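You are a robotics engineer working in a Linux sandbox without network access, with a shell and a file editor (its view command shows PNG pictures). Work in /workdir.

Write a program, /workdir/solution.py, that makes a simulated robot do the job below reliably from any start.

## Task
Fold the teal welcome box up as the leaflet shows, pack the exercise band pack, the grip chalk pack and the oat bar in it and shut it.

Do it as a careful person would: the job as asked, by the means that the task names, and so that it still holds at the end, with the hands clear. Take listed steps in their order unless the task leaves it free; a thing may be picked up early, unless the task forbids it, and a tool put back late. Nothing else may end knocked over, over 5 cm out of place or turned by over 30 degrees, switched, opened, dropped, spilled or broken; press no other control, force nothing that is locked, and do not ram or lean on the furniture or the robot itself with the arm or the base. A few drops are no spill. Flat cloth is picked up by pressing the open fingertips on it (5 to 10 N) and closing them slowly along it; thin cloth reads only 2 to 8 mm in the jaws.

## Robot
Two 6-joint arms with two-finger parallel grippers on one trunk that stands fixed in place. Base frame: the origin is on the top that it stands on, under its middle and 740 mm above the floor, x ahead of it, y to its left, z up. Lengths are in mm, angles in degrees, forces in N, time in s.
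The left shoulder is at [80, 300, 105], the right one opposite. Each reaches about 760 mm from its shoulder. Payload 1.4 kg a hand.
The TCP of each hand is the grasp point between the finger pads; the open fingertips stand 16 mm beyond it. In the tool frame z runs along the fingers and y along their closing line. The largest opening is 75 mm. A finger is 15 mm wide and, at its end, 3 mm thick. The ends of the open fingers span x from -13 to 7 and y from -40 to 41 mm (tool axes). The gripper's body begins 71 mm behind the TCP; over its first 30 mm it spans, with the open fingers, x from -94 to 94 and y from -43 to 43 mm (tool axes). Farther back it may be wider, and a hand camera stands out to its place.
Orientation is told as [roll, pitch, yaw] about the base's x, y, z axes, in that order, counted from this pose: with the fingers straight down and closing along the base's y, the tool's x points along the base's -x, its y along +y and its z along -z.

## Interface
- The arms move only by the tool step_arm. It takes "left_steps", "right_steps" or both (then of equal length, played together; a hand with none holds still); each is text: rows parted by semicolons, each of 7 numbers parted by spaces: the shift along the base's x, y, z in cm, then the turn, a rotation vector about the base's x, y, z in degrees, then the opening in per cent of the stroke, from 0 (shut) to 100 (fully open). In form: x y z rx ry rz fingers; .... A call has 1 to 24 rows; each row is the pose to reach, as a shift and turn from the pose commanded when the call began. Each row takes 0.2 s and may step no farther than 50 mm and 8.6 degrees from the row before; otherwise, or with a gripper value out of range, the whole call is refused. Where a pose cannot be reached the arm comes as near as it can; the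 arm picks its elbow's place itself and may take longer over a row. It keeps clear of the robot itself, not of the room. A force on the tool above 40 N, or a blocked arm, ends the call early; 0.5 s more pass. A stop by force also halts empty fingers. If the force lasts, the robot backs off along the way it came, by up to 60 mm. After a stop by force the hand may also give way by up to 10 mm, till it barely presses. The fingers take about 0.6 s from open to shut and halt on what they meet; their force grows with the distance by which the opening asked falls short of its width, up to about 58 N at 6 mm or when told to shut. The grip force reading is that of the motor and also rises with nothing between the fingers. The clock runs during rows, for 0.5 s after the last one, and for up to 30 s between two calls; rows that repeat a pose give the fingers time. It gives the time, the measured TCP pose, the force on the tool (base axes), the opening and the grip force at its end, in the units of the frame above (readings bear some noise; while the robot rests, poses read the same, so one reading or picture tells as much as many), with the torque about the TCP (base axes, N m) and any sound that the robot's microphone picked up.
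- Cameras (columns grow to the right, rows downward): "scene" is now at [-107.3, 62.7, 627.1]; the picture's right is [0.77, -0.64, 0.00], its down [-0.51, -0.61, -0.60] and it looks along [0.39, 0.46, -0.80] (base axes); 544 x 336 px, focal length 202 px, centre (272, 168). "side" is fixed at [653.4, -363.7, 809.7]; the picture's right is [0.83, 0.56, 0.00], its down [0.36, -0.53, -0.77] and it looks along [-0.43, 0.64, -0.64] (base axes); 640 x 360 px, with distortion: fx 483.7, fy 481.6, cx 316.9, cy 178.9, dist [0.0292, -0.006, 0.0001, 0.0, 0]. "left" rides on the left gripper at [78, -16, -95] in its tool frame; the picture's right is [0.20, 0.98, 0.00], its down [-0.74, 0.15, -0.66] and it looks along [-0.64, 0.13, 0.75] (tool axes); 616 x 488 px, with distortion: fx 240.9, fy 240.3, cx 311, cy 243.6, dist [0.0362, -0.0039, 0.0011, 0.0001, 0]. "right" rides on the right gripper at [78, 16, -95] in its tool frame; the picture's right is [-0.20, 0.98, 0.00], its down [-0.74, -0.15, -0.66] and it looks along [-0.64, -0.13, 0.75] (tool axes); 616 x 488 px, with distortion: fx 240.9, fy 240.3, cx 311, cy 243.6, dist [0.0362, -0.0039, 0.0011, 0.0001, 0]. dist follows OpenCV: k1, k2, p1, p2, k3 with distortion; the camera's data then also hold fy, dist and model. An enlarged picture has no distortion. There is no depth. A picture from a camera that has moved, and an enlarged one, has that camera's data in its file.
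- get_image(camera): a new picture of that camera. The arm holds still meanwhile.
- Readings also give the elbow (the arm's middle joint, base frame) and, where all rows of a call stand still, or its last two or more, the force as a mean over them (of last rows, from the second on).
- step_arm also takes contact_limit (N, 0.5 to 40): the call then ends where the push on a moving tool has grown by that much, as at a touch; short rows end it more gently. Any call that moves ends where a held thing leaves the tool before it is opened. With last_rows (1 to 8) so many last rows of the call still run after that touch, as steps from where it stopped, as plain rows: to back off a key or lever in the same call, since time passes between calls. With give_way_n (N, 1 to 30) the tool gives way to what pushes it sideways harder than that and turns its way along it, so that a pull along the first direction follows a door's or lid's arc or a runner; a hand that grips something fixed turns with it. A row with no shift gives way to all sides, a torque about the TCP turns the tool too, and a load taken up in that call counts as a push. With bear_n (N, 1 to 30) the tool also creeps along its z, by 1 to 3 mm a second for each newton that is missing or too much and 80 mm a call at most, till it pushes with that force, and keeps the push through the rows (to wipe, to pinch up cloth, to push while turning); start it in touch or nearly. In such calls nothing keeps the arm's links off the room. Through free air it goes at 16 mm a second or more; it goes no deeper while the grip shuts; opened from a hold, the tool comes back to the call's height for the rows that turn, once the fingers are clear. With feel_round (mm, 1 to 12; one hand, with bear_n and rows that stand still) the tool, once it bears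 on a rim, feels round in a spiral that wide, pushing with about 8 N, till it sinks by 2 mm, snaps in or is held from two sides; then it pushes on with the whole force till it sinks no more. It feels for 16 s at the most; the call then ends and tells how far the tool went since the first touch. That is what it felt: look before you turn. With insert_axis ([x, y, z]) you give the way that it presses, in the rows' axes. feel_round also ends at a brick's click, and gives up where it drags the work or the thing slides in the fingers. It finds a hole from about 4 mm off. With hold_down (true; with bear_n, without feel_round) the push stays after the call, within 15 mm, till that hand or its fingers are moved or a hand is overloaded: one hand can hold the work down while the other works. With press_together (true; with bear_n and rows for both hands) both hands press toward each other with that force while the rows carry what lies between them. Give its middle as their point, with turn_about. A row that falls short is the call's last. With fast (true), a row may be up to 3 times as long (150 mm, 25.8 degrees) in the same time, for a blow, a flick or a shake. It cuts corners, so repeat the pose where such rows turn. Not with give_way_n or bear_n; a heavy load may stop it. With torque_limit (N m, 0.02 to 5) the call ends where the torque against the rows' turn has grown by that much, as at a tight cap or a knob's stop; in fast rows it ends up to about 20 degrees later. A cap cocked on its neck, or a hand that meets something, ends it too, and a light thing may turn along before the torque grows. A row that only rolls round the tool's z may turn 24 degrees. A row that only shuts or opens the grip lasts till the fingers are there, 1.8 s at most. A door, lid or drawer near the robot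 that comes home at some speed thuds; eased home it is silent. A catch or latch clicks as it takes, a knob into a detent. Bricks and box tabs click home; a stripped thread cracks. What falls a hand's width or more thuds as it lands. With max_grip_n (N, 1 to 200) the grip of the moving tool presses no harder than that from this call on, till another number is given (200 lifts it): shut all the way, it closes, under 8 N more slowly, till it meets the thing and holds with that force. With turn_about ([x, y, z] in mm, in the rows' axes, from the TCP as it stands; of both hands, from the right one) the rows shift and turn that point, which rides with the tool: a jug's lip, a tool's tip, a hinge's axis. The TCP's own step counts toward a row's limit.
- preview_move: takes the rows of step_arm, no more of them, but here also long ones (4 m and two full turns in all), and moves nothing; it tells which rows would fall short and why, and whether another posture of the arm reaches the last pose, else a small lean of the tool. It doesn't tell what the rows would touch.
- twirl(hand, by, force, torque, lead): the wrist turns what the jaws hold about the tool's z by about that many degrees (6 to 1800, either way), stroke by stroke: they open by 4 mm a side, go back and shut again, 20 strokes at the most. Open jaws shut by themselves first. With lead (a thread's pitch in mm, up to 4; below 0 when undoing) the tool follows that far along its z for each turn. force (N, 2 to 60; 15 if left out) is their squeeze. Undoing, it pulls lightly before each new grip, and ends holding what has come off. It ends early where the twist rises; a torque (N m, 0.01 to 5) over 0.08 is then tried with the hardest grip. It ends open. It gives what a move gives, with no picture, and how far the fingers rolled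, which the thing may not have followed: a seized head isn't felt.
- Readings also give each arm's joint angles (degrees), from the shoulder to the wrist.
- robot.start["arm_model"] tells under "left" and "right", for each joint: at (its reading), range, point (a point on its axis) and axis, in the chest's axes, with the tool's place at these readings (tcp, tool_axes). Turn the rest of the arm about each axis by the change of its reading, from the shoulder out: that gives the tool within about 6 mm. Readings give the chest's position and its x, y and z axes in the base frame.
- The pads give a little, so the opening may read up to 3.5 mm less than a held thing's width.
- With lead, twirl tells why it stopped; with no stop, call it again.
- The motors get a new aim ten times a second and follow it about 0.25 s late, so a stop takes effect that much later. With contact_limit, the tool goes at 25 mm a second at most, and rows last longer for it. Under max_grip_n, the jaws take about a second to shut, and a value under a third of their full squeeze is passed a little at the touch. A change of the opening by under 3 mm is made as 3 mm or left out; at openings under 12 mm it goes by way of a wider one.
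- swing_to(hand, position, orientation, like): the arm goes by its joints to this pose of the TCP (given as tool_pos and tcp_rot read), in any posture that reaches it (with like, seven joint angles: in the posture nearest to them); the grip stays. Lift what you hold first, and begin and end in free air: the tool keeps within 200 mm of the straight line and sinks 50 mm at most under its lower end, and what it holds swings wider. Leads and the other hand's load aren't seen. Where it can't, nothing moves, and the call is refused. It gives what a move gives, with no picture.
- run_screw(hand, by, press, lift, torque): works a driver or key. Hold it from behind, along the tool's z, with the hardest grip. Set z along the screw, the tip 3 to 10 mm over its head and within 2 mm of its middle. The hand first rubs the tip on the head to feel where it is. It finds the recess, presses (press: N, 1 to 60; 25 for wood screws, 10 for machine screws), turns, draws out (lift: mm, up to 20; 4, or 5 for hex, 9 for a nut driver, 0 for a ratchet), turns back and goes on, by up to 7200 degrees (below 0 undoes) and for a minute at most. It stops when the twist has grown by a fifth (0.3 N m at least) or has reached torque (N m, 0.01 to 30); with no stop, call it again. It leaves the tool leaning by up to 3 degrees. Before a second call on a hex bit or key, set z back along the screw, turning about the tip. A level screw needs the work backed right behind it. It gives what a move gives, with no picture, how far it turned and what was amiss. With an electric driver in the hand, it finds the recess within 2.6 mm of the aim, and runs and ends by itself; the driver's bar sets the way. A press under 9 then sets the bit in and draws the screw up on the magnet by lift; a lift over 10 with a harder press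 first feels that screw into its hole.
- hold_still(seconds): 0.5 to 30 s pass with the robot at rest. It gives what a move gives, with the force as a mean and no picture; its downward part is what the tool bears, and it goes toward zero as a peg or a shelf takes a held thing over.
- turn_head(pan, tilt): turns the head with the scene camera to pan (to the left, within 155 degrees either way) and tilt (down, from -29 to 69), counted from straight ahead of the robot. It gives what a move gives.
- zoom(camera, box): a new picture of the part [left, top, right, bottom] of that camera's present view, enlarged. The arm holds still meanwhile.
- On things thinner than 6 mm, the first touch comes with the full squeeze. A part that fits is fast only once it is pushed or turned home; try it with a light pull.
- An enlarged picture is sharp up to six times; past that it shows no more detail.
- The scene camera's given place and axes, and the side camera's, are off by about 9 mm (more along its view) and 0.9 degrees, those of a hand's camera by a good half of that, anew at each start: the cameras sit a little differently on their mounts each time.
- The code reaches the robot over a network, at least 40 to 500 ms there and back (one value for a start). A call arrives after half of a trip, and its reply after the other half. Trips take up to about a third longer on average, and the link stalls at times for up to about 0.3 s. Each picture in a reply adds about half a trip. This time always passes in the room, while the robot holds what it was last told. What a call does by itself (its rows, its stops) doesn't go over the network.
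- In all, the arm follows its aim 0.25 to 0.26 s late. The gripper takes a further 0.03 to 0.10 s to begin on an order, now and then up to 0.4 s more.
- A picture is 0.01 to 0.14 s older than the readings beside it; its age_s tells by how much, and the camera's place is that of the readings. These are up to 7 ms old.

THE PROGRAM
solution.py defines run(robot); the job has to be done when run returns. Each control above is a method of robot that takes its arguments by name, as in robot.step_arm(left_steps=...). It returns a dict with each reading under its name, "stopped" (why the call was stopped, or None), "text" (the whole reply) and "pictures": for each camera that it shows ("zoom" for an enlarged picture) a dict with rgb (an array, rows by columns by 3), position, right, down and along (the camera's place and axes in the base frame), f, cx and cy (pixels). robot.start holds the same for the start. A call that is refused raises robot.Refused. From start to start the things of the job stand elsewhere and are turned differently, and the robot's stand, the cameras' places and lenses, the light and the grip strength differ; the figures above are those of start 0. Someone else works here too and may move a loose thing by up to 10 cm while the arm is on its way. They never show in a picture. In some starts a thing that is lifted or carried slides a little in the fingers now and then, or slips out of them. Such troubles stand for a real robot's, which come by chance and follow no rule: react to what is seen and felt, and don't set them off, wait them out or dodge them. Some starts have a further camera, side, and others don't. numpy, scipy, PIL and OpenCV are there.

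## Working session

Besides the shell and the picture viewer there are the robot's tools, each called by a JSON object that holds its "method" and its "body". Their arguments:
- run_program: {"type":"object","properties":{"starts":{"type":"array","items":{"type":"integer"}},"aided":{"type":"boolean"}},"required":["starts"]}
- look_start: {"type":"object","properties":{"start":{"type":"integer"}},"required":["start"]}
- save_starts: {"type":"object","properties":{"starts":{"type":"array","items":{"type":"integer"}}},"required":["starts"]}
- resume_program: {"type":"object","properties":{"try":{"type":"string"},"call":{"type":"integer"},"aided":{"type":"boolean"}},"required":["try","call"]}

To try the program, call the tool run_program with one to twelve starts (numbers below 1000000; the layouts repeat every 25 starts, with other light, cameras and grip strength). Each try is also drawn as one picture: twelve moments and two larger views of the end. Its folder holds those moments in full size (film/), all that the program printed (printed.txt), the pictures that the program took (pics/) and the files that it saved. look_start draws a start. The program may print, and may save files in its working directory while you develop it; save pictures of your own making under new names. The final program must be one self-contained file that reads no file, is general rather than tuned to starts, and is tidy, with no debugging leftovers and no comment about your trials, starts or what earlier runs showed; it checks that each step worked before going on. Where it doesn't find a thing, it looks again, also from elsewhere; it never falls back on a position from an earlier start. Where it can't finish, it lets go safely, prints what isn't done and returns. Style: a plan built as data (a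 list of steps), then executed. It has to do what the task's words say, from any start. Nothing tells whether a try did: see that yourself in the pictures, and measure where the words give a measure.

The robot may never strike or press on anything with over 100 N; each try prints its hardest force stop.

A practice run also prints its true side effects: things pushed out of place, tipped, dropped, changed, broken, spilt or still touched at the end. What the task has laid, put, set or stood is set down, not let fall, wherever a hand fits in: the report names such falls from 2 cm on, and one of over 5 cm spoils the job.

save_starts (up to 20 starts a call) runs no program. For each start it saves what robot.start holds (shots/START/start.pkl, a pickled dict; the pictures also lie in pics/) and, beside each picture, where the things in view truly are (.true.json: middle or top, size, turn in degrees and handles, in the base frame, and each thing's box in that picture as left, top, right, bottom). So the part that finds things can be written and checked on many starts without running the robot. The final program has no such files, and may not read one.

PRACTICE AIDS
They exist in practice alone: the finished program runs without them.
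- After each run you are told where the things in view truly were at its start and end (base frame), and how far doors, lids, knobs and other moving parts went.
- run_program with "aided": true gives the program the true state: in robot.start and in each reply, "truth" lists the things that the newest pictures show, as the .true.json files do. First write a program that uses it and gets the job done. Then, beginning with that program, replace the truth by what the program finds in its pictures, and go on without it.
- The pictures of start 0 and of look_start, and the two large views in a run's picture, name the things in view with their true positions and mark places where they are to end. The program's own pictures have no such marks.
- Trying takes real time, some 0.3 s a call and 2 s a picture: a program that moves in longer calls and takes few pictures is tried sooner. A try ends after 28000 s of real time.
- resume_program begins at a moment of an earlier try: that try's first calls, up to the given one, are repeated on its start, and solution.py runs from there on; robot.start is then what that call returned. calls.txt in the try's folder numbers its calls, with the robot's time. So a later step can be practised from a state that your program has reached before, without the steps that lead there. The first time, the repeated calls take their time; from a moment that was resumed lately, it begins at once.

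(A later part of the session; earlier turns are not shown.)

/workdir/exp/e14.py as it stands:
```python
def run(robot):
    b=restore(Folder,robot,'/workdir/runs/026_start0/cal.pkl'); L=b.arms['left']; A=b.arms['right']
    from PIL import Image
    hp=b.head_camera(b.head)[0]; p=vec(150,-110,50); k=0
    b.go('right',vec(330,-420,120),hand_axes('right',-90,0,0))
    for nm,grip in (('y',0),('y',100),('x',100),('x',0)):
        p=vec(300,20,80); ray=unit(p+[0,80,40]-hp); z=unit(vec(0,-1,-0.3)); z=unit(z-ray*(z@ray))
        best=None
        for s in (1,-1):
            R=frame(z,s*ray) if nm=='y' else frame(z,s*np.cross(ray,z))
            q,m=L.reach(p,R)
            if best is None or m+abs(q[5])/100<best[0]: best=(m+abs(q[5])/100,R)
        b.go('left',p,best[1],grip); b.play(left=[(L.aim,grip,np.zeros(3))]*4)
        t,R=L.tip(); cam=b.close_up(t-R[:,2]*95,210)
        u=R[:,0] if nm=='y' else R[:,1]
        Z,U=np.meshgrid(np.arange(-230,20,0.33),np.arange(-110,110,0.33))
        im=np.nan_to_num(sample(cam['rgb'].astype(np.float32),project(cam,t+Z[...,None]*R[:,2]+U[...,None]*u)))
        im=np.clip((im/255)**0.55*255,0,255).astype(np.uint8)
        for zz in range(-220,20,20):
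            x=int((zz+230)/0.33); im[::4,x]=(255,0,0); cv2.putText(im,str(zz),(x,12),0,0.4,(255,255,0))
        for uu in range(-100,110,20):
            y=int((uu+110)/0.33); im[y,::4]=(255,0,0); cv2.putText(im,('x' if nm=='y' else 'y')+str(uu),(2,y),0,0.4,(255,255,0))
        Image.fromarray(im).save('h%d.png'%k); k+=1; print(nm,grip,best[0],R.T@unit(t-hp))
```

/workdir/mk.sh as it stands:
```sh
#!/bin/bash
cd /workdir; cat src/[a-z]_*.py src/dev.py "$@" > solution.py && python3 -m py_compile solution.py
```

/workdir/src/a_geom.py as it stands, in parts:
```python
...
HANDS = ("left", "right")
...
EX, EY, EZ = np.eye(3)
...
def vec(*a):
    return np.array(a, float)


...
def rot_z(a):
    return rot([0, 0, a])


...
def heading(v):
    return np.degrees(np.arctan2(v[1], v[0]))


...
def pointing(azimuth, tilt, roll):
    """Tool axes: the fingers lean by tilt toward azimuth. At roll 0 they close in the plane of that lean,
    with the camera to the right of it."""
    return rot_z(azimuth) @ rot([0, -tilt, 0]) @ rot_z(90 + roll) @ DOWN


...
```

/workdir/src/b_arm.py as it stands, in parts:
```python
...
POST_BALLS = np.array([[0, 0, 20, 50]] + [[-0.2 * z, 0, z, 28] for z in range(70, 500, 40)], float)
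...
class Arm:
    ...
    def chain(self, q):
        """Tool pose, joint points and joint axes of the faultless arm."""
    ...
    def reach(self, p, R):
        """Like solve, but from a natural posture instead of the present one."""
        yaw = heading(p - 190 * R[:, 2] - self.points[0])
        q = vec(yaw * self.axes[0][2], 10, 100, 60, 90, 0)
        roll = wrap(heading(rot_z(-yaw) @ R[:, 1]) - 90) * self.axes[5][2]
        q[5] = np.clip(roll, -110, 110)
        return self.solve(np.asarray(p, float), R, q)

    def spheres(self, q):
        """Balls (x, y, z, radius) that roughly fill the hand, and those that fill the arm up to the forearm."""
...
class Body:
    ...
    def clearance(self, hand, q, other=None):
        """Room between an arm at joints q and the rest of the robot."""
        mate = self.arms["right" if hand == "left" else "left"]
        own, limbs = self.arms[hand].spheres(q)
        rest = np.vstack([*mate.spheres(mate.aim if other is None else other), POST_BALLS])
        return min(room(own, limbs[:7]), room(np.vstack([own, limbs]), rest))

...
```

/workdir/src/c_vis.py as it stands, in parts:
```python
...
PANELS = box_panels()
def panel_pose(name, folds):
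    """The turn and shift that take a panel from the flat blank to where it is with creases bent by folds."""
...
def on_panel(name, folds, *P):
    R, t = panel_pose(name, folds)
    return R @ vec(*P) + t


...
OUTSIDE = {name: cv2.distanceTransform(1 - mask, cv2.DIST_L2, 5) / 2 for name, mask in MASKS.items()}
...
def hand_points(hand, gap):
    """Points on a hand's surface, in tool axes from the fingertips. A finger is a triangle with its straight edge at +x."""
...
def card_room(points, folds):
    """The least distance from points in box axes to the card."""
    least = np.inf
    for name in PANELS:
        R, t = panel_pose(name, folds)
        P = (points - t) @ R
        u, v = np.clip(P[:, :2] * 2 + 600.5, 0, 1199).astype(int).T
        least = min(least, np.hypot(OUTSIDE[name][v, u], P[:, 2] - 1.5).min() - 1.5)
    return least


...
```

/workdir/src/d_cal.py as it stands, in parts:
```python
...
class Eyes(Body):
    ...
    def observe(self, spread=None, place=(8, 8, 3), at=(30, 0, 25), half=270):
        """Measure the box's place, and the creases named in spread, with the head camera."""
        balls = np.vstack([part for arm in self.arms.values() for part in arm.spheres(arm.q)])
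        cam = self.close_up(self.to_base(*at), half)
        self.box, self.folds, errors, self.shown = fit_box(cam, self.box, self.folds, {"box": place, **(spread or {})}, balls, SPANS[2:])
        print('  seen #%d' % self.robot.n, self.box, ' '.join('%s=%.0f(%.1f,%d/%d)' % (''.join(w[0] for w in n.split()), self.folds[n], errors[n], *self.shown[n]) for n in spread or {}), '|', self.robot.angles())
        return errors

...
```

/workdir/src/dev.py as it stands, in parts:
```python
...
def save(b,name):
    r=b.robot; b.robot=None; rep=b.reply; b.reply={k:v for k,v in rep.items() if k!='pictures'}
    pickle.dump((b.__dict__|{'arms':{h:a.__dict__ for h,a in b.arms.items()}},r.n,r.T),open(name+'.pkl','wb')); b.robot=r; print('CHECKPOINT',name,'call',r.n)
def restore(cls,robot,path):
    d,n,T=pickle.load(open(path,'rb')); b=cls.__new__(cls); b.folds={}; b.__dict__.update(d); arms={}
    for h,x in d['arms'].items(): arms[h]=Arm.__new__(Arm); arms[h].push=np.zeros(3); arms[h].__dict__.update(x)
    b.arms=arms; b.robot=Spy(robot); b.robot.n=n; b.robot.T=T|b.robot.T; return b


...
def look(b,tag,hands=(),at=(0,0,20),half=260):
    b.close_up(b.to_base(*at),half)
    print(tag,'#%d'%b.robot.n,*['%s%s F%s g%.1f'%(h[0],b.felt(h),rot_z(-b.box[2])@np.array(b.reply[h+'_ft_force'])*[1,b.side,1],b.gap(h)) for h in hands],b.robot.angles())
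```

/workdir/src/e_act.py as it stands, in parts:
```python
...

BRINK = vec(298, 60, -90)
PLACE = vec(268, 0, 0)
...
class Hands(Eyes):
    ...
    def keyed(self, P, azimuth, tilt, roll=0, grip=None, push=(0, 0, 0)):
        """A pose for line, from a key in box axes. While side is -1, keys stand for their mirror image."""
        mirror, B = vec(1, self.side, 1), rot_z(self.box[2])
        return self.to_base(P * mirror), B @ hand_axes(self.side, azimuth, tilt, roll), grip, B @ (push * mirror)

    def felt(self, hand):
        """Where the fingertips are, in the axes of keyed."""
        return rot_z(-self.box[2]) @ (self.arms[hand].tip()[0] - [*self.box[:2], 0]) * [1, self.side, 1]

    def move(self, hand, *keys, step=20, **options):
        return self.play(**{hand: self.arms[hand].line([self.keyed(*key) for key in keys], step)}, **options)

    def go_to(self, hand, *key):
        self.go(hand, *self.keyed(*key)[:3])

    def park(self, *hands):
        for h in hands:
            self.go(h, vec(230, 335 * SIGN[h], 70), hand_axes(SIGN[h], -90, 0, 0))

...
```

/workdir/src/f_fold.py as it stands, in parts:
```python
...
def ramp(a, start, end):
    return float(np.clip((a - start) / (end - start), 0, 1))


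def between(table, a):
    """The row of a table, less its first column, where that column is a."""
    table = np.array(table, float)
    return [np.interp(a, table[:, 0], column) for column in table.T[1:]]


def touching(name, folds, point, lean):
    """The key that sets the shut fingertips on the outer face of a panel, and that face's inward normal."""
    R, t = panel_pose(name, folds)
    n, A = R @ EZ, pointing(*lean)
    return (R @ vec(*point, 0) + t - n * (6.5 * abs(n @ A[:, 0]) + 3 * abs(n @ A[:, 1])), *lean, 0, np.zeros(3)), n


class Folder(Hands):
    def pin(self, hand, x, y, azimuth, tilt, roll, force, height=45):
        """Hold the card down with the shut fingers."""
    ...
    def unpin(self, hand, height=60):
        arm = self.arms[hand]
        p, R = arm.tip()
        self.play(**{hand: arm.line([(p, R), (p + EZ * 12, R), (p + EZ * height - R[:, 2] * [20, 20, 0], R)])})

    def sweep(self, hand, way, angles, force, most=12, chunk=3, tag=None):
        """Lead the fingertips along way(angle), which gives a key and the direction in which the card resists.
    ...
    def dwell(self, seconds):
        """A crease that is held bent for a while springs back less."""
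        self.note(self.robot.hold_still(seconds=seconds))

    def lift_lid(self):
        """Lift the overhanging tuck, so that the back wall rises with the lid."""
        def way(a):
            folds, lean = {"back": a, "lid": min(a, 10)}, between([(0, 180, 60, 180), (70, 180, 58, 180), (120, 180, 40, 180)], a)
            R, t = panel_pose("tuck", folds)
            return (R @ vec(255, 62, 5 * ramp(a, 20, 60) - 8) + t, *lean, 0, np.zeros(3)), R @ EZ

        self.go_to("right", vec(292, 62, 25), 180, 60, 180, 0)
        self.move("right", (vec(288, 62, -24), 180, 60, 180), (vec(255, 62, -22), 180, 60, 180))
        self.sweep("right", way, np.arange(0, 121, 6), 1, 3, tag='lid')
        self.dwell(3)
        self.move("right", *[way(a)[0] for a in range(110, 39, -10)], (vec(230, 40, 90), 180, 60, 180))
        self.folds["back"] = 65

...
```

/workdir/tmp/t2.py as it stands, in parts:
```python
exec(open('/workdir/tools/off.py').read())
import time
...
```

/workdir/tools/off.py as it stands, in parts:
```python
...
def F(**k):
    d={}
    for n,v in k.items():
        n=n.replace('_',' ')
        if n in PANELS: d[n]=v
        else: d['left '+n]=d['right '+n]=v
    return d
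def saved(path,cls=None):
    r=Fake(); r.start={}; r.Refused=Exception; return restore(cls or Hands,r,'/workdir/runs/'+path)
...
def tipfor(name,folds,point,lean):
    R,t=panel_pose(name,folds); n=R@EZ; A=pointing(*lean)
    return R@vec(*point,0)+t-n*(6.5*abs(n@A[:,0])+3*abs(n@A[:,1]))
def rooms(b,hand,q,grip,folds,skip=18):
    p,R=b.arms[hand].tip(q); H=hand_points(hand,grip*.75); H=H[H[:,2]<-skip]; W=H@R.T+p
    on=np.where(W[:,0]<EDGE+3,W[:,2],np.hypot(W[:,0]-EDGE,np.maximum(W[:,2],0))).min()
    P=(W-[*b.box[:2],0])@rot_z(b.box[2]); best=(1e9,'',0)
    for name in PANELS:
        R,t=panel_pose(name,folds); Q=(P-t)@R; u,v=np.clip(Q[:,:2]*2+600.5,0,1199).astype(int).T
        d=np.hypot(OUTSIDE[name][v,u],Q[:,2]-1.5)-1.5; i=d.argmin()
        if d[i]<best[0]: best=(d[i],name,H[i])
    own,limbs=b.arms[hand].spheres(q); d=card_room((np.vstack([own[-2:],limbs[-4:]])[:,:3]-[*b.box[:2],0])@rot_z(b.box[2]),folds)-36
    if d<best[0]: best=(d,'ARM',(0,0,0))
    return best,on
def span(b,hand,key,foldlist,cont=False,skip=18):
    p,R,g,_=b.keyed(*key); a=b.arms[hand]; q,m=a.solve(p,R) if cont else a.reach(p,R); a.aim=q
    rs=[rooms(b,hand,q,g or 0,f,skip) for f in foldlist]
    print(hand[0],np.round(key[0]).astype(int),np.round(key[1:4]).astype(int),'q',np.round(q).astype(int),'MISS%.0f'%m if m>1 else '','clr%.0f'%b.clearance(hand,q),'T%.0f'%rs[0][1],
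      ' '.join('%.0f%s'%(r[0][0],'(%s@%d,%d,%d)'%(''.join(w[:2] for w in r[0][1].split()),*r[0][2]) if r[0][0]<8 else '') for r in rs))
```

```bash
cd /workdir && cat > tmp/t1.py <<'E'
exec(open('tools/off.py').read())
b=saved('026_start0/cal.pkl',Folder); print(b.head_err,b.arms['left'].err,b.arms['right'].err,sep='\n')
b=saved('039_start0/cal.pkl',Folder); b.box=BRINK.copy()
span(b,'right',(vec(5,15,3),180,45,180,0),[F(front=a) for a in (0,100,135,142)])
for t in (50,58,64):
    span(b,'left',(tipfor('front',F(front=135),(-100,10),(0,t,0)),0,t,0,0),[F(front=135,back=a,lid=l) for a,l in ((0,0),(120,15),(130,0),(135,0),(138,0))])
    span(b,'left',(tipfor('front',F(front=135),(-94,10),(0,t,0)),0,t,0,0),[F(front=135,back=a,lid=l) for a,l in ((0,0),(120,15),(130,0),(135,0),(138,0))])
f=F(back=135,front=135); span(b,'right',(tipfor('back',f,(100,15),(180,38,180)),180,38,180,0),[f])
f=F(back=120,lid=12,front=135); span(b,'right',(on_panel('tuck',f,256,62,-4),180,40,180,0),[f])
E
python3 tmp/t1.py
```

```text
[-3.4 -4.6  1.8 -0.5  0.7 -0.3]
[-3.5 -5.4  1.8 -0.  -0.1 -0.5  0.   0.   0.4 -2.2 -0.8  0.5 -7.5  0.8 -1.   0.4 -1.2 -0.   0.5 -0.2 -0.9  0.1  0.4  0.1  0.   0.2]
[ 3.   4.4  2.8  0.7 -0.1  0.6 -1.   0.4  0.8  3.  -1.9  0.1 13.1 -3.2 -1.7 -0.8 -0.9 -0.1  0.7 -0.2 -0.6  0.5 -0.   0.2  0.   0.1]
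r [ 5 15  3] [180  45 180] q [ 39  24 115   5  58  49]  clr151 T14 11 11 11 11
l [-23  10  35] [ 0 50  0] q [ 14  13 124  28  43  22]  clr14 T45 22 -6(AR@0,0,0) -5(AR@0,0,0) -6(AR@0,0,0) -3(AR@0,0,0)
l [-27  10  31] [ 0 50  0] q [ 13  14 125  28  42  21]  clr16 T40 22 -6(AR@0,0,0) -4(AR@0,0,0) -5(AR@0,0,0) -5(AR@0,0,0)
l [-23  10  36] [ 0 58  0] q [ 11  15 128  21  34  22]  clr14 T39 21 -5(AR@0,0,0) -0(AR@0,0,0) -5(AR@0,0,0) -5(AR@0,0,0)
l [-27  10  31] [ 0 58  0] q [ 11  16 128  21  34  21]  clr16 T35 21 -4(AR@0,0,0) -0(AR@0,0,0) -6(AR@0,0,0) -6(AR@0,0,0)
l [-23  10  36] [ 0 64  0] q [ 10  17 130  15  28  23]  clr14 T30 20 -3(AR@0,0,0) 2(AR@0,0,0) -6(AR@0,0,0) -5(AR@0,0,0)
l [-27  10  32] [ 0 64  0] q [  9  18 130  16  28  21]  clr16 T26 20 -4(AR@0,0,0) 3(AR@0,0,0) -5(AR@0,0,0) -4(AR@0,0,0)
r [23 15 35] [180  38 180] q [ 39  19 108  23  62  45]  clr34 T49 21
r [-67  62 162] [180  40 180] q [43 36 55 55 63 51]  clr60 T176 25
```

```bash
cd /workdir && cat > tmp/t1.py <<'E'
exec(open('tools/off.py').read())
b=saved('039_start0/cal.pkl',Folder); b.box=BRINK.copy()
a=b.arms['left']
span(b,'left',(tipfor('front',F(front=135),(-100,10),(0,58,0)),0,58,0,0),[F(front=135,back=135)])
tb=lambda P:(P-[*b.box[:2],0])@rot_z(b.box[2])
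p,R,P,A=a.chain(a.aim); print(tb(P),A@rot_z(b.box[2])); own,l=a.spheres(a.aim); print(tb(own[-2:,:3]),tb(l[-4:,:3]))
print(R.T@(P[3]-p),R.T@(P[4]-p),R.T@(P[5]-p))
E
python3 tmp/t1.py
```

```text
l [-23  10  36] [ 0 58  0] q [ 11  15 128  21  34  22]  clr105 T39 -5(AR@0,0,0)
[[-240.  -238.    64.1]
 [-236.  -218.4  105. ]
 [-222.5 -150.8  359.8]
 [-183.9   41.5  201.3]
 [-172.4   98.9  141.2]
 [-150.2   61.4  111. ]] [[ 0.   0.  -1. ]
 [-1.   0.2  0. ]
 [-1.   0.2  0. ]
 [-1.   0.2  0. ]
 [ 0.2  0.9  0.3]
 [-0.8  0.   0.5]]
[[-183.9   41.5  201.3]
 [-168.6  117.7  146.7]] [[-214.8 -112.3  328.1]
 [-207.1  -73.8  296.4]
 [-199.3  -35.4  264.7]
 [-191.6    3.1  233. ]]
[ -21.1  -56.6 -208.2] [ -80.6  -14.8 -166.3] [ -43.9   -0.  -131. ]
```

```bash
cd /workdir && python3 - <<'E'
s=open('src/c_vis.py').read()
s=s.replace('''        u, v = np.clip(P[:, :2] * 2 + 600.5, 0, 1199).astype(int).T
        least = min(least, np.hypot(OUTSIDE[name][v, u], P[:, 2] - 1.5).min() - 1.5)''','''        inside = np.clip(P[:, :2], -299, 299)
        u, v = (inside * 2 + 600.5).astype(int).T
        least = min(least, np.hypot(OUTSIDE[name][v, u] + np.abs(P[:, :2] - inside).max(1), P[:, 2] - 1.5).min() - 1.5)''')
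open('src/c_vis.py','w').write(s)
s=open('tools/off.py').read()
s=s.replace("d=np.hypot(OUTSIDE[name][v,u],Q[:,2]-1.5)-1.5","d=np.hypot(OUTSIDE[name][v,u]+np.maximum(np.abs(Q[:,:2]).max(1)-300,0),Q[:,2]-1.5)-1.5")
open('tools/off.py','w').write(s)
E
cat > tmp/t1.py <<'E'
exec(open('tools/off.py').read())
b=saved('039_start0/cal.pkl',Folder); b.box=BRINK.copy()
for t in (50,58,64):
    span(b,'left',(tipfor('front',F(front=135),(-100,10),(0,t,0)),0,t,0,0),[F(front=135,back=a,lid=l) for a,l in ((0,0),(120,15),(130,0),(135,0),(138,0))])
    span(b,'left',(tipfor('front',F(front=135),(-94,10),(0,t,0)),0,t,0,0),[F(front=135,back=a,lid=l) for a,l in ((0,0),(120,15),(130,0),(135,0),(138,0))])
b.arms['left'].aim=b.arms['left'].reach(*b.keyed(vec(-25,64,41),0,56,0)[:2])[0]
FL=[F(back=80,front=a,lid=l) for a,l in ((0,0),(135,0),(135,10))]
for key in ((vec(10,20,3),180,0,180),(vec(10,20,3),180,4,180),(vec(10,20,3),90,10,270),(vec(10,20,45),180,0,180)):
    span(b,'right',(*key,0),FL)
E
python3 tmp/t1.py
```

```text
l [-23  10  35] [ 0 50  0] q [ 14  13 124  28  43  22]  clr109 T45 22 6(tu@7,-45,-79) 5(li@7,-45,-79) 2(li@7,-33,-79) -1(tu@-46,-30,-123)
l [-27  10  31] [ 0 50  0] q [ 13  14 125  28  42  21]  clr107 T40 22 12 11 -1(tu@-59,-45,-95) -0(li@7,-33,-79)
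l [-23  10  36] [ 0 58  0] q [ 11  15 128  21  34  22]  clr105 T39 21 18 17 3(tu@7,-45,-79) -1(tu@-59,-45,-103)
l [-27  10  31] [ 0 58  0] q [ 11  16 128  21  34  21]  clr103 T35 21 21 21 9 0(tu@7,-45,-79)
l [-23  10  36] [ 0 64  0] q [ 10  17 130  15  28  23]  clr104 T30 20 20 20 12 3(tu@7,-45,-79)
l [-27  10  32] [ 0 64  0] q [  9  18 130  16  28  21]  clr102 T26 20 20 20 18 9
r [10 20  3] [180   0 180] q [51 46 63 67 91 50]  clr2 T25 11 7(fr@7,16,-44) 7(fr@7,16,-44)
r [10 20  3] [180   4 180] q [50 42 69 61 88 49]  clr8 T25 6(lewi@-81,-45,-79) 6(lewi@-81,-45,-79) 1(lewi@-93,-45,-103)
r [10 20  3] [ 90  10 270] q [54 38 75 57 99 53]  clr7 T23 11 7(fr@-4,16,-44) 7(fr@-4,16,-44)
r [10 20 45] [180   0 180] q [51 45 54 76 91 50]  clr18 T67 19 19 8(lewi@-93,-45,-79)
```

```bash
cd /workdir && sed -i 's/BRINK = vec(298, 60, -90)/BRINK = vec(300, 60, -90)/' src/e_act.py && python3 - <<'E'
s=open('src/f_fold.py').read()
a=s.index('    def lift_lid')
s=s[:a]+'''    def lift_front(self):
        """Lift the overhanging end of the front wall, so that it stays partly up."""
        def way(a):
            R, t = panel_pose("front", {"front": a})
            return (R @ vec(-102, 66, 4 * ramp(a, 10, 50) - 7) + t, 0, 60, 0, 0, np.zeros(3)), R @ EZ

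        self.go_to("left", vec(-138, 66, 25), 0, 60, 0, 0)
        self.move("left", (vec(-132, 66, -20), 0, 60, 0), (vec(-102, 66, -18), 0, 60, 0))
        self.sweep("left", way, np.arange(3, 118, 6), 3, 7, tag='front')
        self.move("left", *[way(a)[0] for a in range(105, 34, -10)], (vec(-115, 60, 32), 0, 60, 0))
        self.folds["front"] = 60

    def lift_lid(self):
        """Lift the overhanging tuck, so that the back wall rises with the lid and stays partly up."""
        def way(a):
            folds, lean = {"back": a, "lid": min(a, 10)}, between([(0, 180, 60, 180), (70, 180, 58, 180), (120, 180, 40, 180)], a)
            R, t = panel_pose("tuck", folds)
            return (R @ vec(252, 62, 6 * ramp(a, 20, 60) - 9) + t, *lean, 0, np.zeros(3)), R @ EZ

        self.go_to("right", vec(292, 62, 25), 180, 60, 180, 0)
        self.move("right", (vec(288, 62, -26), 180, 60, 180), (vec(252, 62, -24), 180, 60, 180))
        self.sweep("right", way, np.arange(0, 115, 6), 1, 3, tag='lid')
        self.dwell(3)
        self.move("right", *[way(a)[0] for a in range(105, 34, -10)], (vec(230, 40, 80), 180, 60, 180))
        self.folds["back"] = 60

    def wall_way(self, wall, a):
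        lean = (0, 62, 0) if wall == "front" else (180, *between([(70, 62), (135, 42)], a), 180)
        return touching(wall, {wall: a}, (-98 if wall == "front" else 100, 0 if wall == "back" else 18), lean)

    def bend_wall(self, wall, hand):
        """Bend a wall that is partly up over as far as it goes."""
        P, *lean = self.wall_way(wall, 50)[0][:5]
        self.go_to(hand, P * [1.4, 1, 1], *lean)
        self.sweep(hand, lambda a: self.wall_way(wall, a), np.arange(51, 136, 6), 3, 7, tag=wall)
        self.folds[wall] = 135

    def let_up(self, wall, hand):
        P, *lean = self.wall_way(wall, 55)[0][:5]
        self.move(hand, *[self.wall_way(wall, a)[0] for a in range(135, 54, -10)], (P * [1.4, 1, 1.2], *lean))
        self.folds[wall] = 80
'''
open('src/f_fold.py','w').write(s)
E
cat > exp/e16.py <<'E'
def run(robot):
    b=restore(Folder,robot,'/workdir/runs/039_start0/cal.pkl'); L=b.arms['left']; A=b.arms['right']
    b.pin('right',5,10,180,45,180,20); look(b,'pin',['right'])
    b.lift_front(); look(b,'rest',['right'])
    b.bend_wall('front','left')
    k,n=b.wall_way('front',135); p=b.felt('left')
    b.move('left',(p,*k[1:5],vec(4,0,-6)))
    b.unpin('right')
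    b.move('left',(p,*k[1:5],vec(4,0,-11))); look(b,'hold',['left'])
    b.lift_lid(); look(b,'rest',['left'])
    b.bend_wall('back','right'); b.dwell(25); look(b,'held',HANDS)
    b.let_up('back','right'); b.let_up('front','left'); b.park(*HANDS)
    b.observe({'front':8,'back':8,'lid':8,'tuck':5}); save(b,'walls')
E
./mk.sh exp/e16.py
```

```text
(no output)
```

{"method": "resume_program", "body": {"try": "039_start0", "call": 81, "aided": true}}

```text
start 0: the program ran to its end; ended at 239 s after 79 calls; force stops 0; side effects: none; picture: runs/040_start0/film.png
truly, at the start (base frame, mm): teal welcome box middle [217.0, 220.0, 2.0], turned 87.0 degrees; exercise band pack middle [54.0, 572.0, 17.0], turned 91.0 degrees; teal welcome box inside top [213.0, 220.0, 3.0], turned 87.0 degrees; grip chalk pack middle [143.0, 567.0, 17.0], turned 87.0 degrees; oat bar middle [228.0, 563.0, 16.0], turned 84.0 degrees; teal welcome box right front ear middle [304.0, 323.0, 2.0], turned to -0.0 degrees (shut 90.0, open 0.0); teal welcome box front wall middle [299.0, 215.0, 2.0], turned to 0.0 degrees (shut 90.0, open 0.0); teal welcome box right outer wall middle [223.0, 337.0, 2.0], turned to -0.0 degrees (shut 90.0, open 0.0); teal welcome box right wall top middle [225.0, 369.0, 2.0], turned to 0.0 degrees (shut 90.0, open 0.0); teal welcome box right inner wall middle [227.0, 401.0, 2.0], turned to 0.0 degrees (shut 90.0, open 0.0); teal welcome box left front ear middle [292.0, 106.0, 2.0], turned to -0.0 degrees (shut 90.0, open 0.0); teal welcome box right back ear middle [141.0, 333.0, 2.0], turned to 0.0 degrees (shut 90.0, open 0.0); teal welcome box left outer wall middle [210.0, 102.0, 2.0], turned to -0.0 degrees (shut 90.0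, open 0.0); teal welcome box back wall middle [133.0, 225.0, 2.0], turned to -0.0 degrees (shut 90.0, open 0.0); teal welcome box left wall top middle [208.0, 70.0, 2.0], turned to 0.0 degrees (shut 90.0, open 0.0); teal welcome box left inner wall middle [206.0, 38.0, 2.0], turned to 0.0 degrees (shut 90.0, open 0.0)
truly, at the end (base frame, mm): teal welcome box middle [300.0, 34.0, 2.0], turned 173.0 degrees; exercise band pack middle [54.0, 572.0, 17.0], turned 91.0 degrees; teal welcome box inside top [300.0, 30.0, 3.0], turned 173.0 degrees; grip chalk pack middle [143.0, 567.0, 17.0], turned 87.0 degrees; oat bar middle [228.0, 563.0, 16.0], turned 84.0 degrees; teal welcome box right front ear middle [199.0, 105.0, 29.0], turned to -1.2 degrees (shut 90.0, open 0.0); welcome box board middle [148.0, 567.0, 4.0], turned 87.0 degrees; teal welcome box front wall middle [307.0, 92.0, 30.0], turned to 83.0 degrees (shut 90.0, open 0.0); teal welcome box tuck flap middle [289.0, -62.0, 185.0], turned to 1.4 degrees (shut 90.0, open 0.0); teal welcome box lid middle [291.0, -45.0, 109.0], turned to 0.5 degrees (shut 90.0, open 0.0); teal welcome box right outer wall middle [184.0, 48.0, 2.0], turned to -0.0 degrees (shut 90.0, open 0.0); teal welcome box right wall top middle [152.0, 52.0, 2.0], turned to 0.0 degrees (shut 90.0, open 0.0); teal welcome box right lid wing middle [194.0, -33.0, 110.0], turned to 0.1 degrees (shut 90.0, open 0.0); teal welcome box right inner wall middle [120.0, 56.0, 2.0], turned to -0.0 degrees (shut 90.0, open 0.0); teal welcome box left lid wing middle [389.0, -56.0, 110.0], turned to 0.0 degrees (shut 90.0, open 0.0); teal welcome box back wall middle [293.0, -26.0, 30.0], turned to 76.2 degrees (shut 90.0, open 0.0)
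truly, parts that move: teal welcome box right front ear turns from 90 (shut) to 0 (open) degrees: -0 at the start, -7.6 to 0.1 on the way, -1.2 at the end; teal welcome box front wall turns from 90 (shut) to 0 (open) degrees: 0 at the start, 0 to 140.1 on the way, 83 at the end; teal welcome box right outer wall turns from 90 (shut) to 0 (open) degrees: -0 at the start, -0 to 0.1 on the way, -0 at the end; teal welcome box right wall top turns from 90 (shut) to 0 (open) degrees: 0 at the start, 0 to 0 on the way, 0 at the end; teal welcome box right inner wall turns from 90 (shut) to 0 (open) degrees: 0 at the start, 0 to 0 on the way, -0 at the end; teal welcome box left front ear turns from 90 (shut) to 0 (open) degrees: -0 at the start, -7.6 to 0.2 on the way, -1.2 at the end; teal welcome box right back ear turns from 90 (shut) to 0 (open) degrees: 0 at the start, -1.3 to 0.1 on the way, -1.3 at the end; teal welcome box left outer wall turns from 90 (shut) to 0 (open) degrees: -0 at the start, -0.3 to 0.1 on the way, -0.3 at the end
8.6  3.6 -0.9] F[-1.2  0.2 18.9] g0.0 box 307,61,1 y-93 t0 fw=57
front 63 f3.0 lag-5.2 #111 l[-73.6  16.6  42.7] F[-3.4  3.5 -1.2] g0.0 box 307,61,1 y-93 t0 fw=68
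front 81 f1.8 lag-2.1 #113 l[-62.2  17.9  46.1] F[-3.5  2.8 -1.8] g0.0 box 307,61,1 y-93 t0 fw=83
front 99 f1.0 lag1.7 #115 l[-51.1  18.4  46.1] F[-4.   3.3  0.4] g0.0 box 307,61,1 y-93 t0 fw=97
front 117 f2.1 lag0.7 #117 l[-36.3  18.2  41.3] F[-3.7  2.8  1.7] g0.0 box 307,61,1 y-93 t0 fw=116
front 135 f2.6 lag1.7 #119 l[-25.9  17.7  35.3] F[-4.6 -0.4  3.7] g0.0 box 307,61,1 y-93 t0 fw=132
hold #123 l[-30.6  18.2  26.4] F[-0.8 -0.5  6.1] g0.0 box 307,61,2 y-93 t0 fw=135
lid 12 f1.0 lag-1.5 #127 r[244.5  64.5  57.8] F[ 1.8 -0.  -2.4] g0.0 box 307,61,3 y-93 t1 bw=10 fw=137 lfe=-3 l=8 rfe=-3 tf=2
lid 30 f0.8 lag-0.4 #129 r[218.9  64.2 115.4] F[ 1.7  1.3 -2. ] g0.0 box 306,61,5 y-93 t3 bw=20 fw=139 lfe=-5 l=13 rfe=-5 tf=4
lid 48 f0.7 lag2.9 #131 r[173.7  65.  156.7] F[ 0.8  0.8 -2.5] g0.0 box 306,60,7 y-93 t6 bw=35 fw=140 lfe=-8 l=13 rfe=-8 tf=4
lid 66 f1.3 lag-0.8 #133 r[115.   63.4 188.9] F[ 1.9 -0.4 -1.8] g0.0 box 306,60,8 y-93 t7 bw=55 fw=140 lfe=-8 l=12 rfe=-8 tf=4
lid 84 f1.0 lag0.4 #135 r[ 55.3  63.5 197.1] F[ 2.8 -3.6 -2.3] g0.0 box 307,59,7 y-92 t5 bw=76 fw=139 lfe=-7 l=11 rfe=-7 tf=4
lid 102 f1.2 lag-1.1 #137 r[ -5.6  63.  184.9] F[ 3.5 -3.3 -1.9] g0.0 box 307,59,5 y-92 t4 bw=98 fw=138 lfe=-5 l=10 rfe=-5 tf=3
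lid 114 f0.7 lag-1.5 #139 r[-42.6  62.7 168.1] F[ 4.5 -3.  -1.2] g0.0 box 307,59,3 y-92 t1 bw=112 fw=136 lfe=-4 l=9 rfe=-4 tf=3
rest #142 l[-33.8  18.1  19.7] F[-2.2 -0.   6.2] g0.0 box 306,58,2 y-92 t0 bw=59 fw=136 lfe=-3 rfe=-3
back 63 f3.0 lag-6.1 #145 r[75.4  0.8 48.3] F[ 1.2  0.6 -2.7] g0.0 box 306,58,2 y-92 t0 bw=68 fw=136 lfe=-3 rfe=-3
back 81 f1.6 lag-0.9 #147 r[64.   1.6 48.4] F[ 1.2  0.6 -1.7] g0.0 box 306,58,2 y-92 t0 bw=80 fw=136 lfe=-3 rfe=-3
back 99 f1.3 lag0.2 #149 r[49.7  1.2 48.4] F[ 3.1 -1.8  0.6] g0.0 box 306,58,2 y-92 t0 bw=98 fw=136 lfe=-3 rfe=-3
back 117 f1.4 lag2.1 #151 r[36.9  1.4 44.7] F[ 3.7 -2.7  0.8] g0.0 box 306,58,1 y-92 t0 bw=114 fw=136 lfe=-3 rfe=-3
back 135 f2.9 lag-0.1 #153 r[22.5  0.5 35.1] F[ 3.4 -2.5  2.6] g0.0 box 306,58,1 y-92 t0 bw=135 fw=136 lfe=-3 rfe=-3
held #155 l[-33.9  17.5  19.3] F[-2.1 -0.7  6.5] g0.0 r[22.6  0.  34.3] F[ 3.5 -2.7  1.8] g0.0 box 306,58,1 y-92 t0 bw=135 fw=136 lfe=-3 rfe=-3
  seen #160 [296.   29.6 -97.1] f=83(0.3,36/36) b=76(0.4,1/1) l=1(0.5,3/4) t=1(0.5,44/47) | box 300,34,2 y-97 t0 bw=76 fw=83
CHECKPOINT walls call 160
```

```bash
cd /workdir
cat > tools/plan.py <<'E'
exec(open('/workdir/tools/off.py').read())
import heapq
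def ik(tip,R):
    """vectorised left-arm IK; tip (n,3) base, R (n,3,3)"""
    W=tip+R@vec(-43.9,0,-182.3); d=W[:,:2]-[60,300]; h=np.arctan2(d[:,1],d[:,0]); rad=np.hypot(*d.T)-20
    f=np.stack([np.cos(h),np.sin(h),0*h],1); n=np.stack([-np.sin(h),np.cos(h),0*h],1); z=R[:,:,2]
    pu=np.arctan2((z*f).sum(1),z[:,2])%(2*np.pi); q5=90+np.degrees(np.arcsin((z*n).sum(1)))
    a,c=rad-74*np.sin(pu),W[:,2]-105-74*np.cos(pu); D=np.hypot(a,c); L1,L2=264,252.2
    with np.errstate(invalid='ignore'):
        q2=np.degrees(np.arctan2(a,c)-np.arccos((L1**2+D**2-L2**2)/(2*L1*D))); el=180-np.degrees(np.arccos((L1**2+L2**2-D**2)/(2*L1*L2)))
    q3=el+13.8; q4=np.degrees(pu)-q2-q3
    ax5=f*np.cos(pu)[:,None]-np.outer(np.sin(pu),EZ); q6=np.degrees(np.arctan2(-(ax5*R[:,:,1]).sum(1),(ax5*R[:,:,0]).sum(1)))
    return np.stack([-np.degrees(h),q2,q3,q4,q5,q6],1),W
LO,HI=vec(-140,-40,10,-82,10,-110),vec(165,110,160,82,170,110)
def grid(step=10,tmax=66,hstep=15):
    out=[]
    for lx in np.arange(-70,71,step):
        for ly in np.arange(-70,71,step):
            t=np.hypot(lx,ly)
            if t<=tmax:
                az=heading([lx,ly]) if t else 0
                out+=[(az,t,(c-az+90+180)%360-180) for c in range(0,360,hstep)]
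    return np.array(out)
G=grid(); GR=np.array([pointing(*g) for g in G]); GQ=Rotation.from_matrix(GR).as_quat()
def pd(name,pose,P):
    R,t=pose; Q=(P-t)@R; uv=np.clip(Q[...,:2]*2+600.5,0,1199).astype(int)
    o=OUTSIDE[name][uv[...,1],uv[...,0]]+np.maximum(np.abs(Q[...,:2]).max(-1)-300,0)
    return o,Q[...,2]
def scores(box,name,folds,point,gap=0,inner=False,balls=None,finger=0,alt=(),near=35,cap=20):
    """for every orientation: tip and clearance. name None: point is the 3D tip itself. finger +-1: that open finger is at the point"""
    H=hand_points('left',gap); B=rot_z(box[2]); H=H-[0,finger*gap/2,0]
    H=H[(H[:,2]>-80)|(np.arange(len(H))%2==0)]
    if name:
        R,t=panel_pose(name,folds); n=R@EZ*(-1 if inner else 1); c=R@vec(*point,3 if inner else 0)+t
        tips=np.repeat(c[None],len(G),0)
    else: tips=np.repeat(np.array(point,float)[None],len(G),0)
    mid=lambda tips:tips-GR[:,:,1]*finger*gap/2
    q,W=ik(mid(tips)@B.T+[*box[:2],0],B@GR); ok=((q>LO)&(q<HI)).all(1)
    idx=np.nonzero(ok)[0]; S=np.full(len(G),-99.); why=['']*len(G)
    P=np.einsum('nij,kj->nki',GR[idx],H).astype(np.float32)
    close=np.linalg.norm(H,axis=1)<near
    if name:
        o,z=pd(name,(R,t),P[:,close]+c); z=(3-z) if inner else z
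        sh=np.where(o<1.5,z,-99).max(1); tips[idx]-=sh[:,None]*n
    P=P+tips[idx][:,None]
    best=np.full(len(idx),float(cap)); who=np.full(len(idx),'',object)
    def upd(d,w):
        m=d<best; best[m]=d[m]; who[m]=w
    if name: upd(cap+2-sh*1.0,'shift')
    far=H[:,2]<-17
    for f in (folds,*alt):
      for k in PANELS:
        pose=panel_pose(k,f)
        sel=(np.linalg.norm(H,axis=1)>near+12) if k==name else far if (not name) else np.ones(len(H),bool)
        o,z=pd(k,pose,P[:,sel]); d=np.hypot(o,z-1.5)-1.5
        if not name: d=d*np.maximum(1,50/np.maximum(-H[sel,2],1))
        upd(d.min(1)+(6 if k==name else 0),k)
    upd(P[:,H[:,2]<-50,2].min(1),'table')
    Pb=P[:,::5]@B.T+[*box[:2],0]
    ob=np.vstack([POST_BALLS[:8]]+([balls] if balls is not None else []))
    for bl in ob: upd(np.minimum(np.linalg.norm(Pb-bl[:3],axis=2).min(1),np.linalg.norm(W[idx]-bl[:3],axis=1)-45)-bl[3],'robot')
    S[idx]=best
    for i,w in zip(idx,who): why[i]=w
    return S,tips,q,why
def route(rows,maxturn=26,lam=0.12):
    val=None; back=[]
    for S,*_ in rows:
        gain=np.where(S>-50,S-np.maximum(0,10-S)*3,-1e4)
        if val is None: val=gain; continue
        a=np.nonzero(val>-5e3)[0]; D=np.degrees(2*np.arccos(np.clip(np.abs(GQ@GQ[a].T),0,1)))
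        T=val[a][None]-lam*D-0.004*D*D-1e4*(D>maxturn); j=T.argmax(1); back.append(a[j]); val=T.max(1)+gain
    path=[val.argmax()]
    for bk in back[::-1]: path.append(bk[path[-1]])
    return path[::-1]
def report(labels,rows,path):
    for l,(S,tips,q,why),i in zip(labels,rows,path):
        print(l,'tip',np.round(tips[i]).astype(int),'az/tilt/roll',np.round(G[i]).astype(int),'cam',int(round(G[i][0]-90+G[i][2]))%360,'S%.0f'%S[i],why[i],'q',np.round(np.nan_to_num(q[i])).astype(int))
def mirrored_balls(b,key):
    """balls of the right arm at a key (box axes)"""
    a=b.arms['right']; q,m=a.reach(*b.keyed(*key)[:2]); return np.vstack(a.spheres(q))
E
cat > tmp/t1.py <<'E'
exec(open('tools/plan.py').read())
import time
b=saved('039_start0/cal.pkl',Folder); b.box=vec(255,0,0); a=b.arms['left']; a.err[:]=0
for key in ((vec(0,100,30),-90,30,0),(vec(0,50,30),0,30,-90),(vec(60,80,30),-60,50,-70)):
    p,R=b.keyed(*key)[:2]; print(a.reach(p,R)[0],ik(p[None],R[None])[0])
t=time.time()
for wall,x in (('back',84),('front',-84)):
    es=[0,20,40,60,80,100,120,140,160]
    rows=[scores(b.box,'left %s ear'%wall,{**F(front=80,back=78),'left %s ear'%wall:e},(x,124)) for e in es]
    report(es,rows,route(rows)); print(time.time()-t)
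E
python3 tmp/t1.py
```

```text
[ 24.5  -0.4 129.9  37.1  62.9  27.7] [[ 24.5  -0.4 129.9  37.1  62.9 -27.7]]
[ 60.4   2.3 121.8  40.  115.8  56.8] [[ 60.4   2.3 121.8  39.9 115.8 -56.8]]
[ 28.5 -10.  145.9  -1.4  66.4  -1.5] [[ 28.4 -10.  146.   -1.4  66.4   1.5]]
0 tip [ 69 124  29] az/tilt/roll [-99  61 -36] cam 135 S15 shift q [  7  21 116  48  29  41]
20 tip [ 53 124  32] az/tilt/roll [-99  61 -36] cam 135 S17 shift q [  7  18 120  47  29  40]
40 tip [ 41 119  35] az/tilt/roll [-81  61 -39] cam 150 S17 shift q [  8  -2 144  10  34   6]
60 tip [ 30 110  37] az/tilt/roll [-53  50 -52] cam 165 S18 shift q [ 26 -23 154   2  69 -20]
80 tip [23 96 39] az/tilt/roll [-37  50 -68] cam 165 S19 shift q [ 43 -27 155   2  94 -26]
100 tip [22 82 39] az/tilt/roll [-22  54 -68] cam 180 S19 shift q [ 56 -23 155  -1 117 -43]
120 tip [25 69 38] az/tilt/roll [-22  54 -68] cam 180 S20 shift q [ 57 -19 153  -2 118 -44]
140 tip [33 58 37] az/tilt/roll [-22  54 -68] cam 180 S19 shift q [ 56 -15 151  -4 117 -44]
160 tip [44 50 34] az/tilt/roll [-22  54 -68] cam 180 S13 back q [ 55 -12 149  -6 116 -43]
17.307785034179688
0 tip [-65 124  30] az/tilt/roll [ -90   50 -105] cam 75 S16 table q [ 27 -37 157  31  47  66]
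20 tip [-51 123  32] az/tilt/roll [ -90   50 -105] cam 75 S18 shift q [ 26 -33 155  31  46  68]
40 tip [-39 118  35] az/tilt/roll [ -90   50 -105] cam 75 S18 shift q [ 26 -29 152  29  46  68]
60 tip [-29 109  36] az/tilt/roll [ -90   50 -105] cam 75 S18 shift q [ 28 -25 151  26  47  66]
80 tip [-22  97  38] az/tilt/roll [ -90   50 -105] cam 75 S18 shift q [ 30 -23 149  23  49  63]
100 tip [-21  83  38] az/tilt/roll [-101   51  -94] cam 75 S19 shift q [ 29 -11 141  30  42  67]
120 tip [-24  70  37] az/tilt/roll [-101   51  -94] cam 75 S19 shift q [ 33 -11 141  26  44  62]
140 tip [-31  58  36] az/tilt/roll [-101   51  -94] cam 75 S18 shift q [ 36 -12 143  22  45  58]
160 tip [-42  50  34] az/tilt/roll [-101   51  -94] cam 75 S13 front q [ 39 -14 145  19  47  54]
34.81736779212952
```

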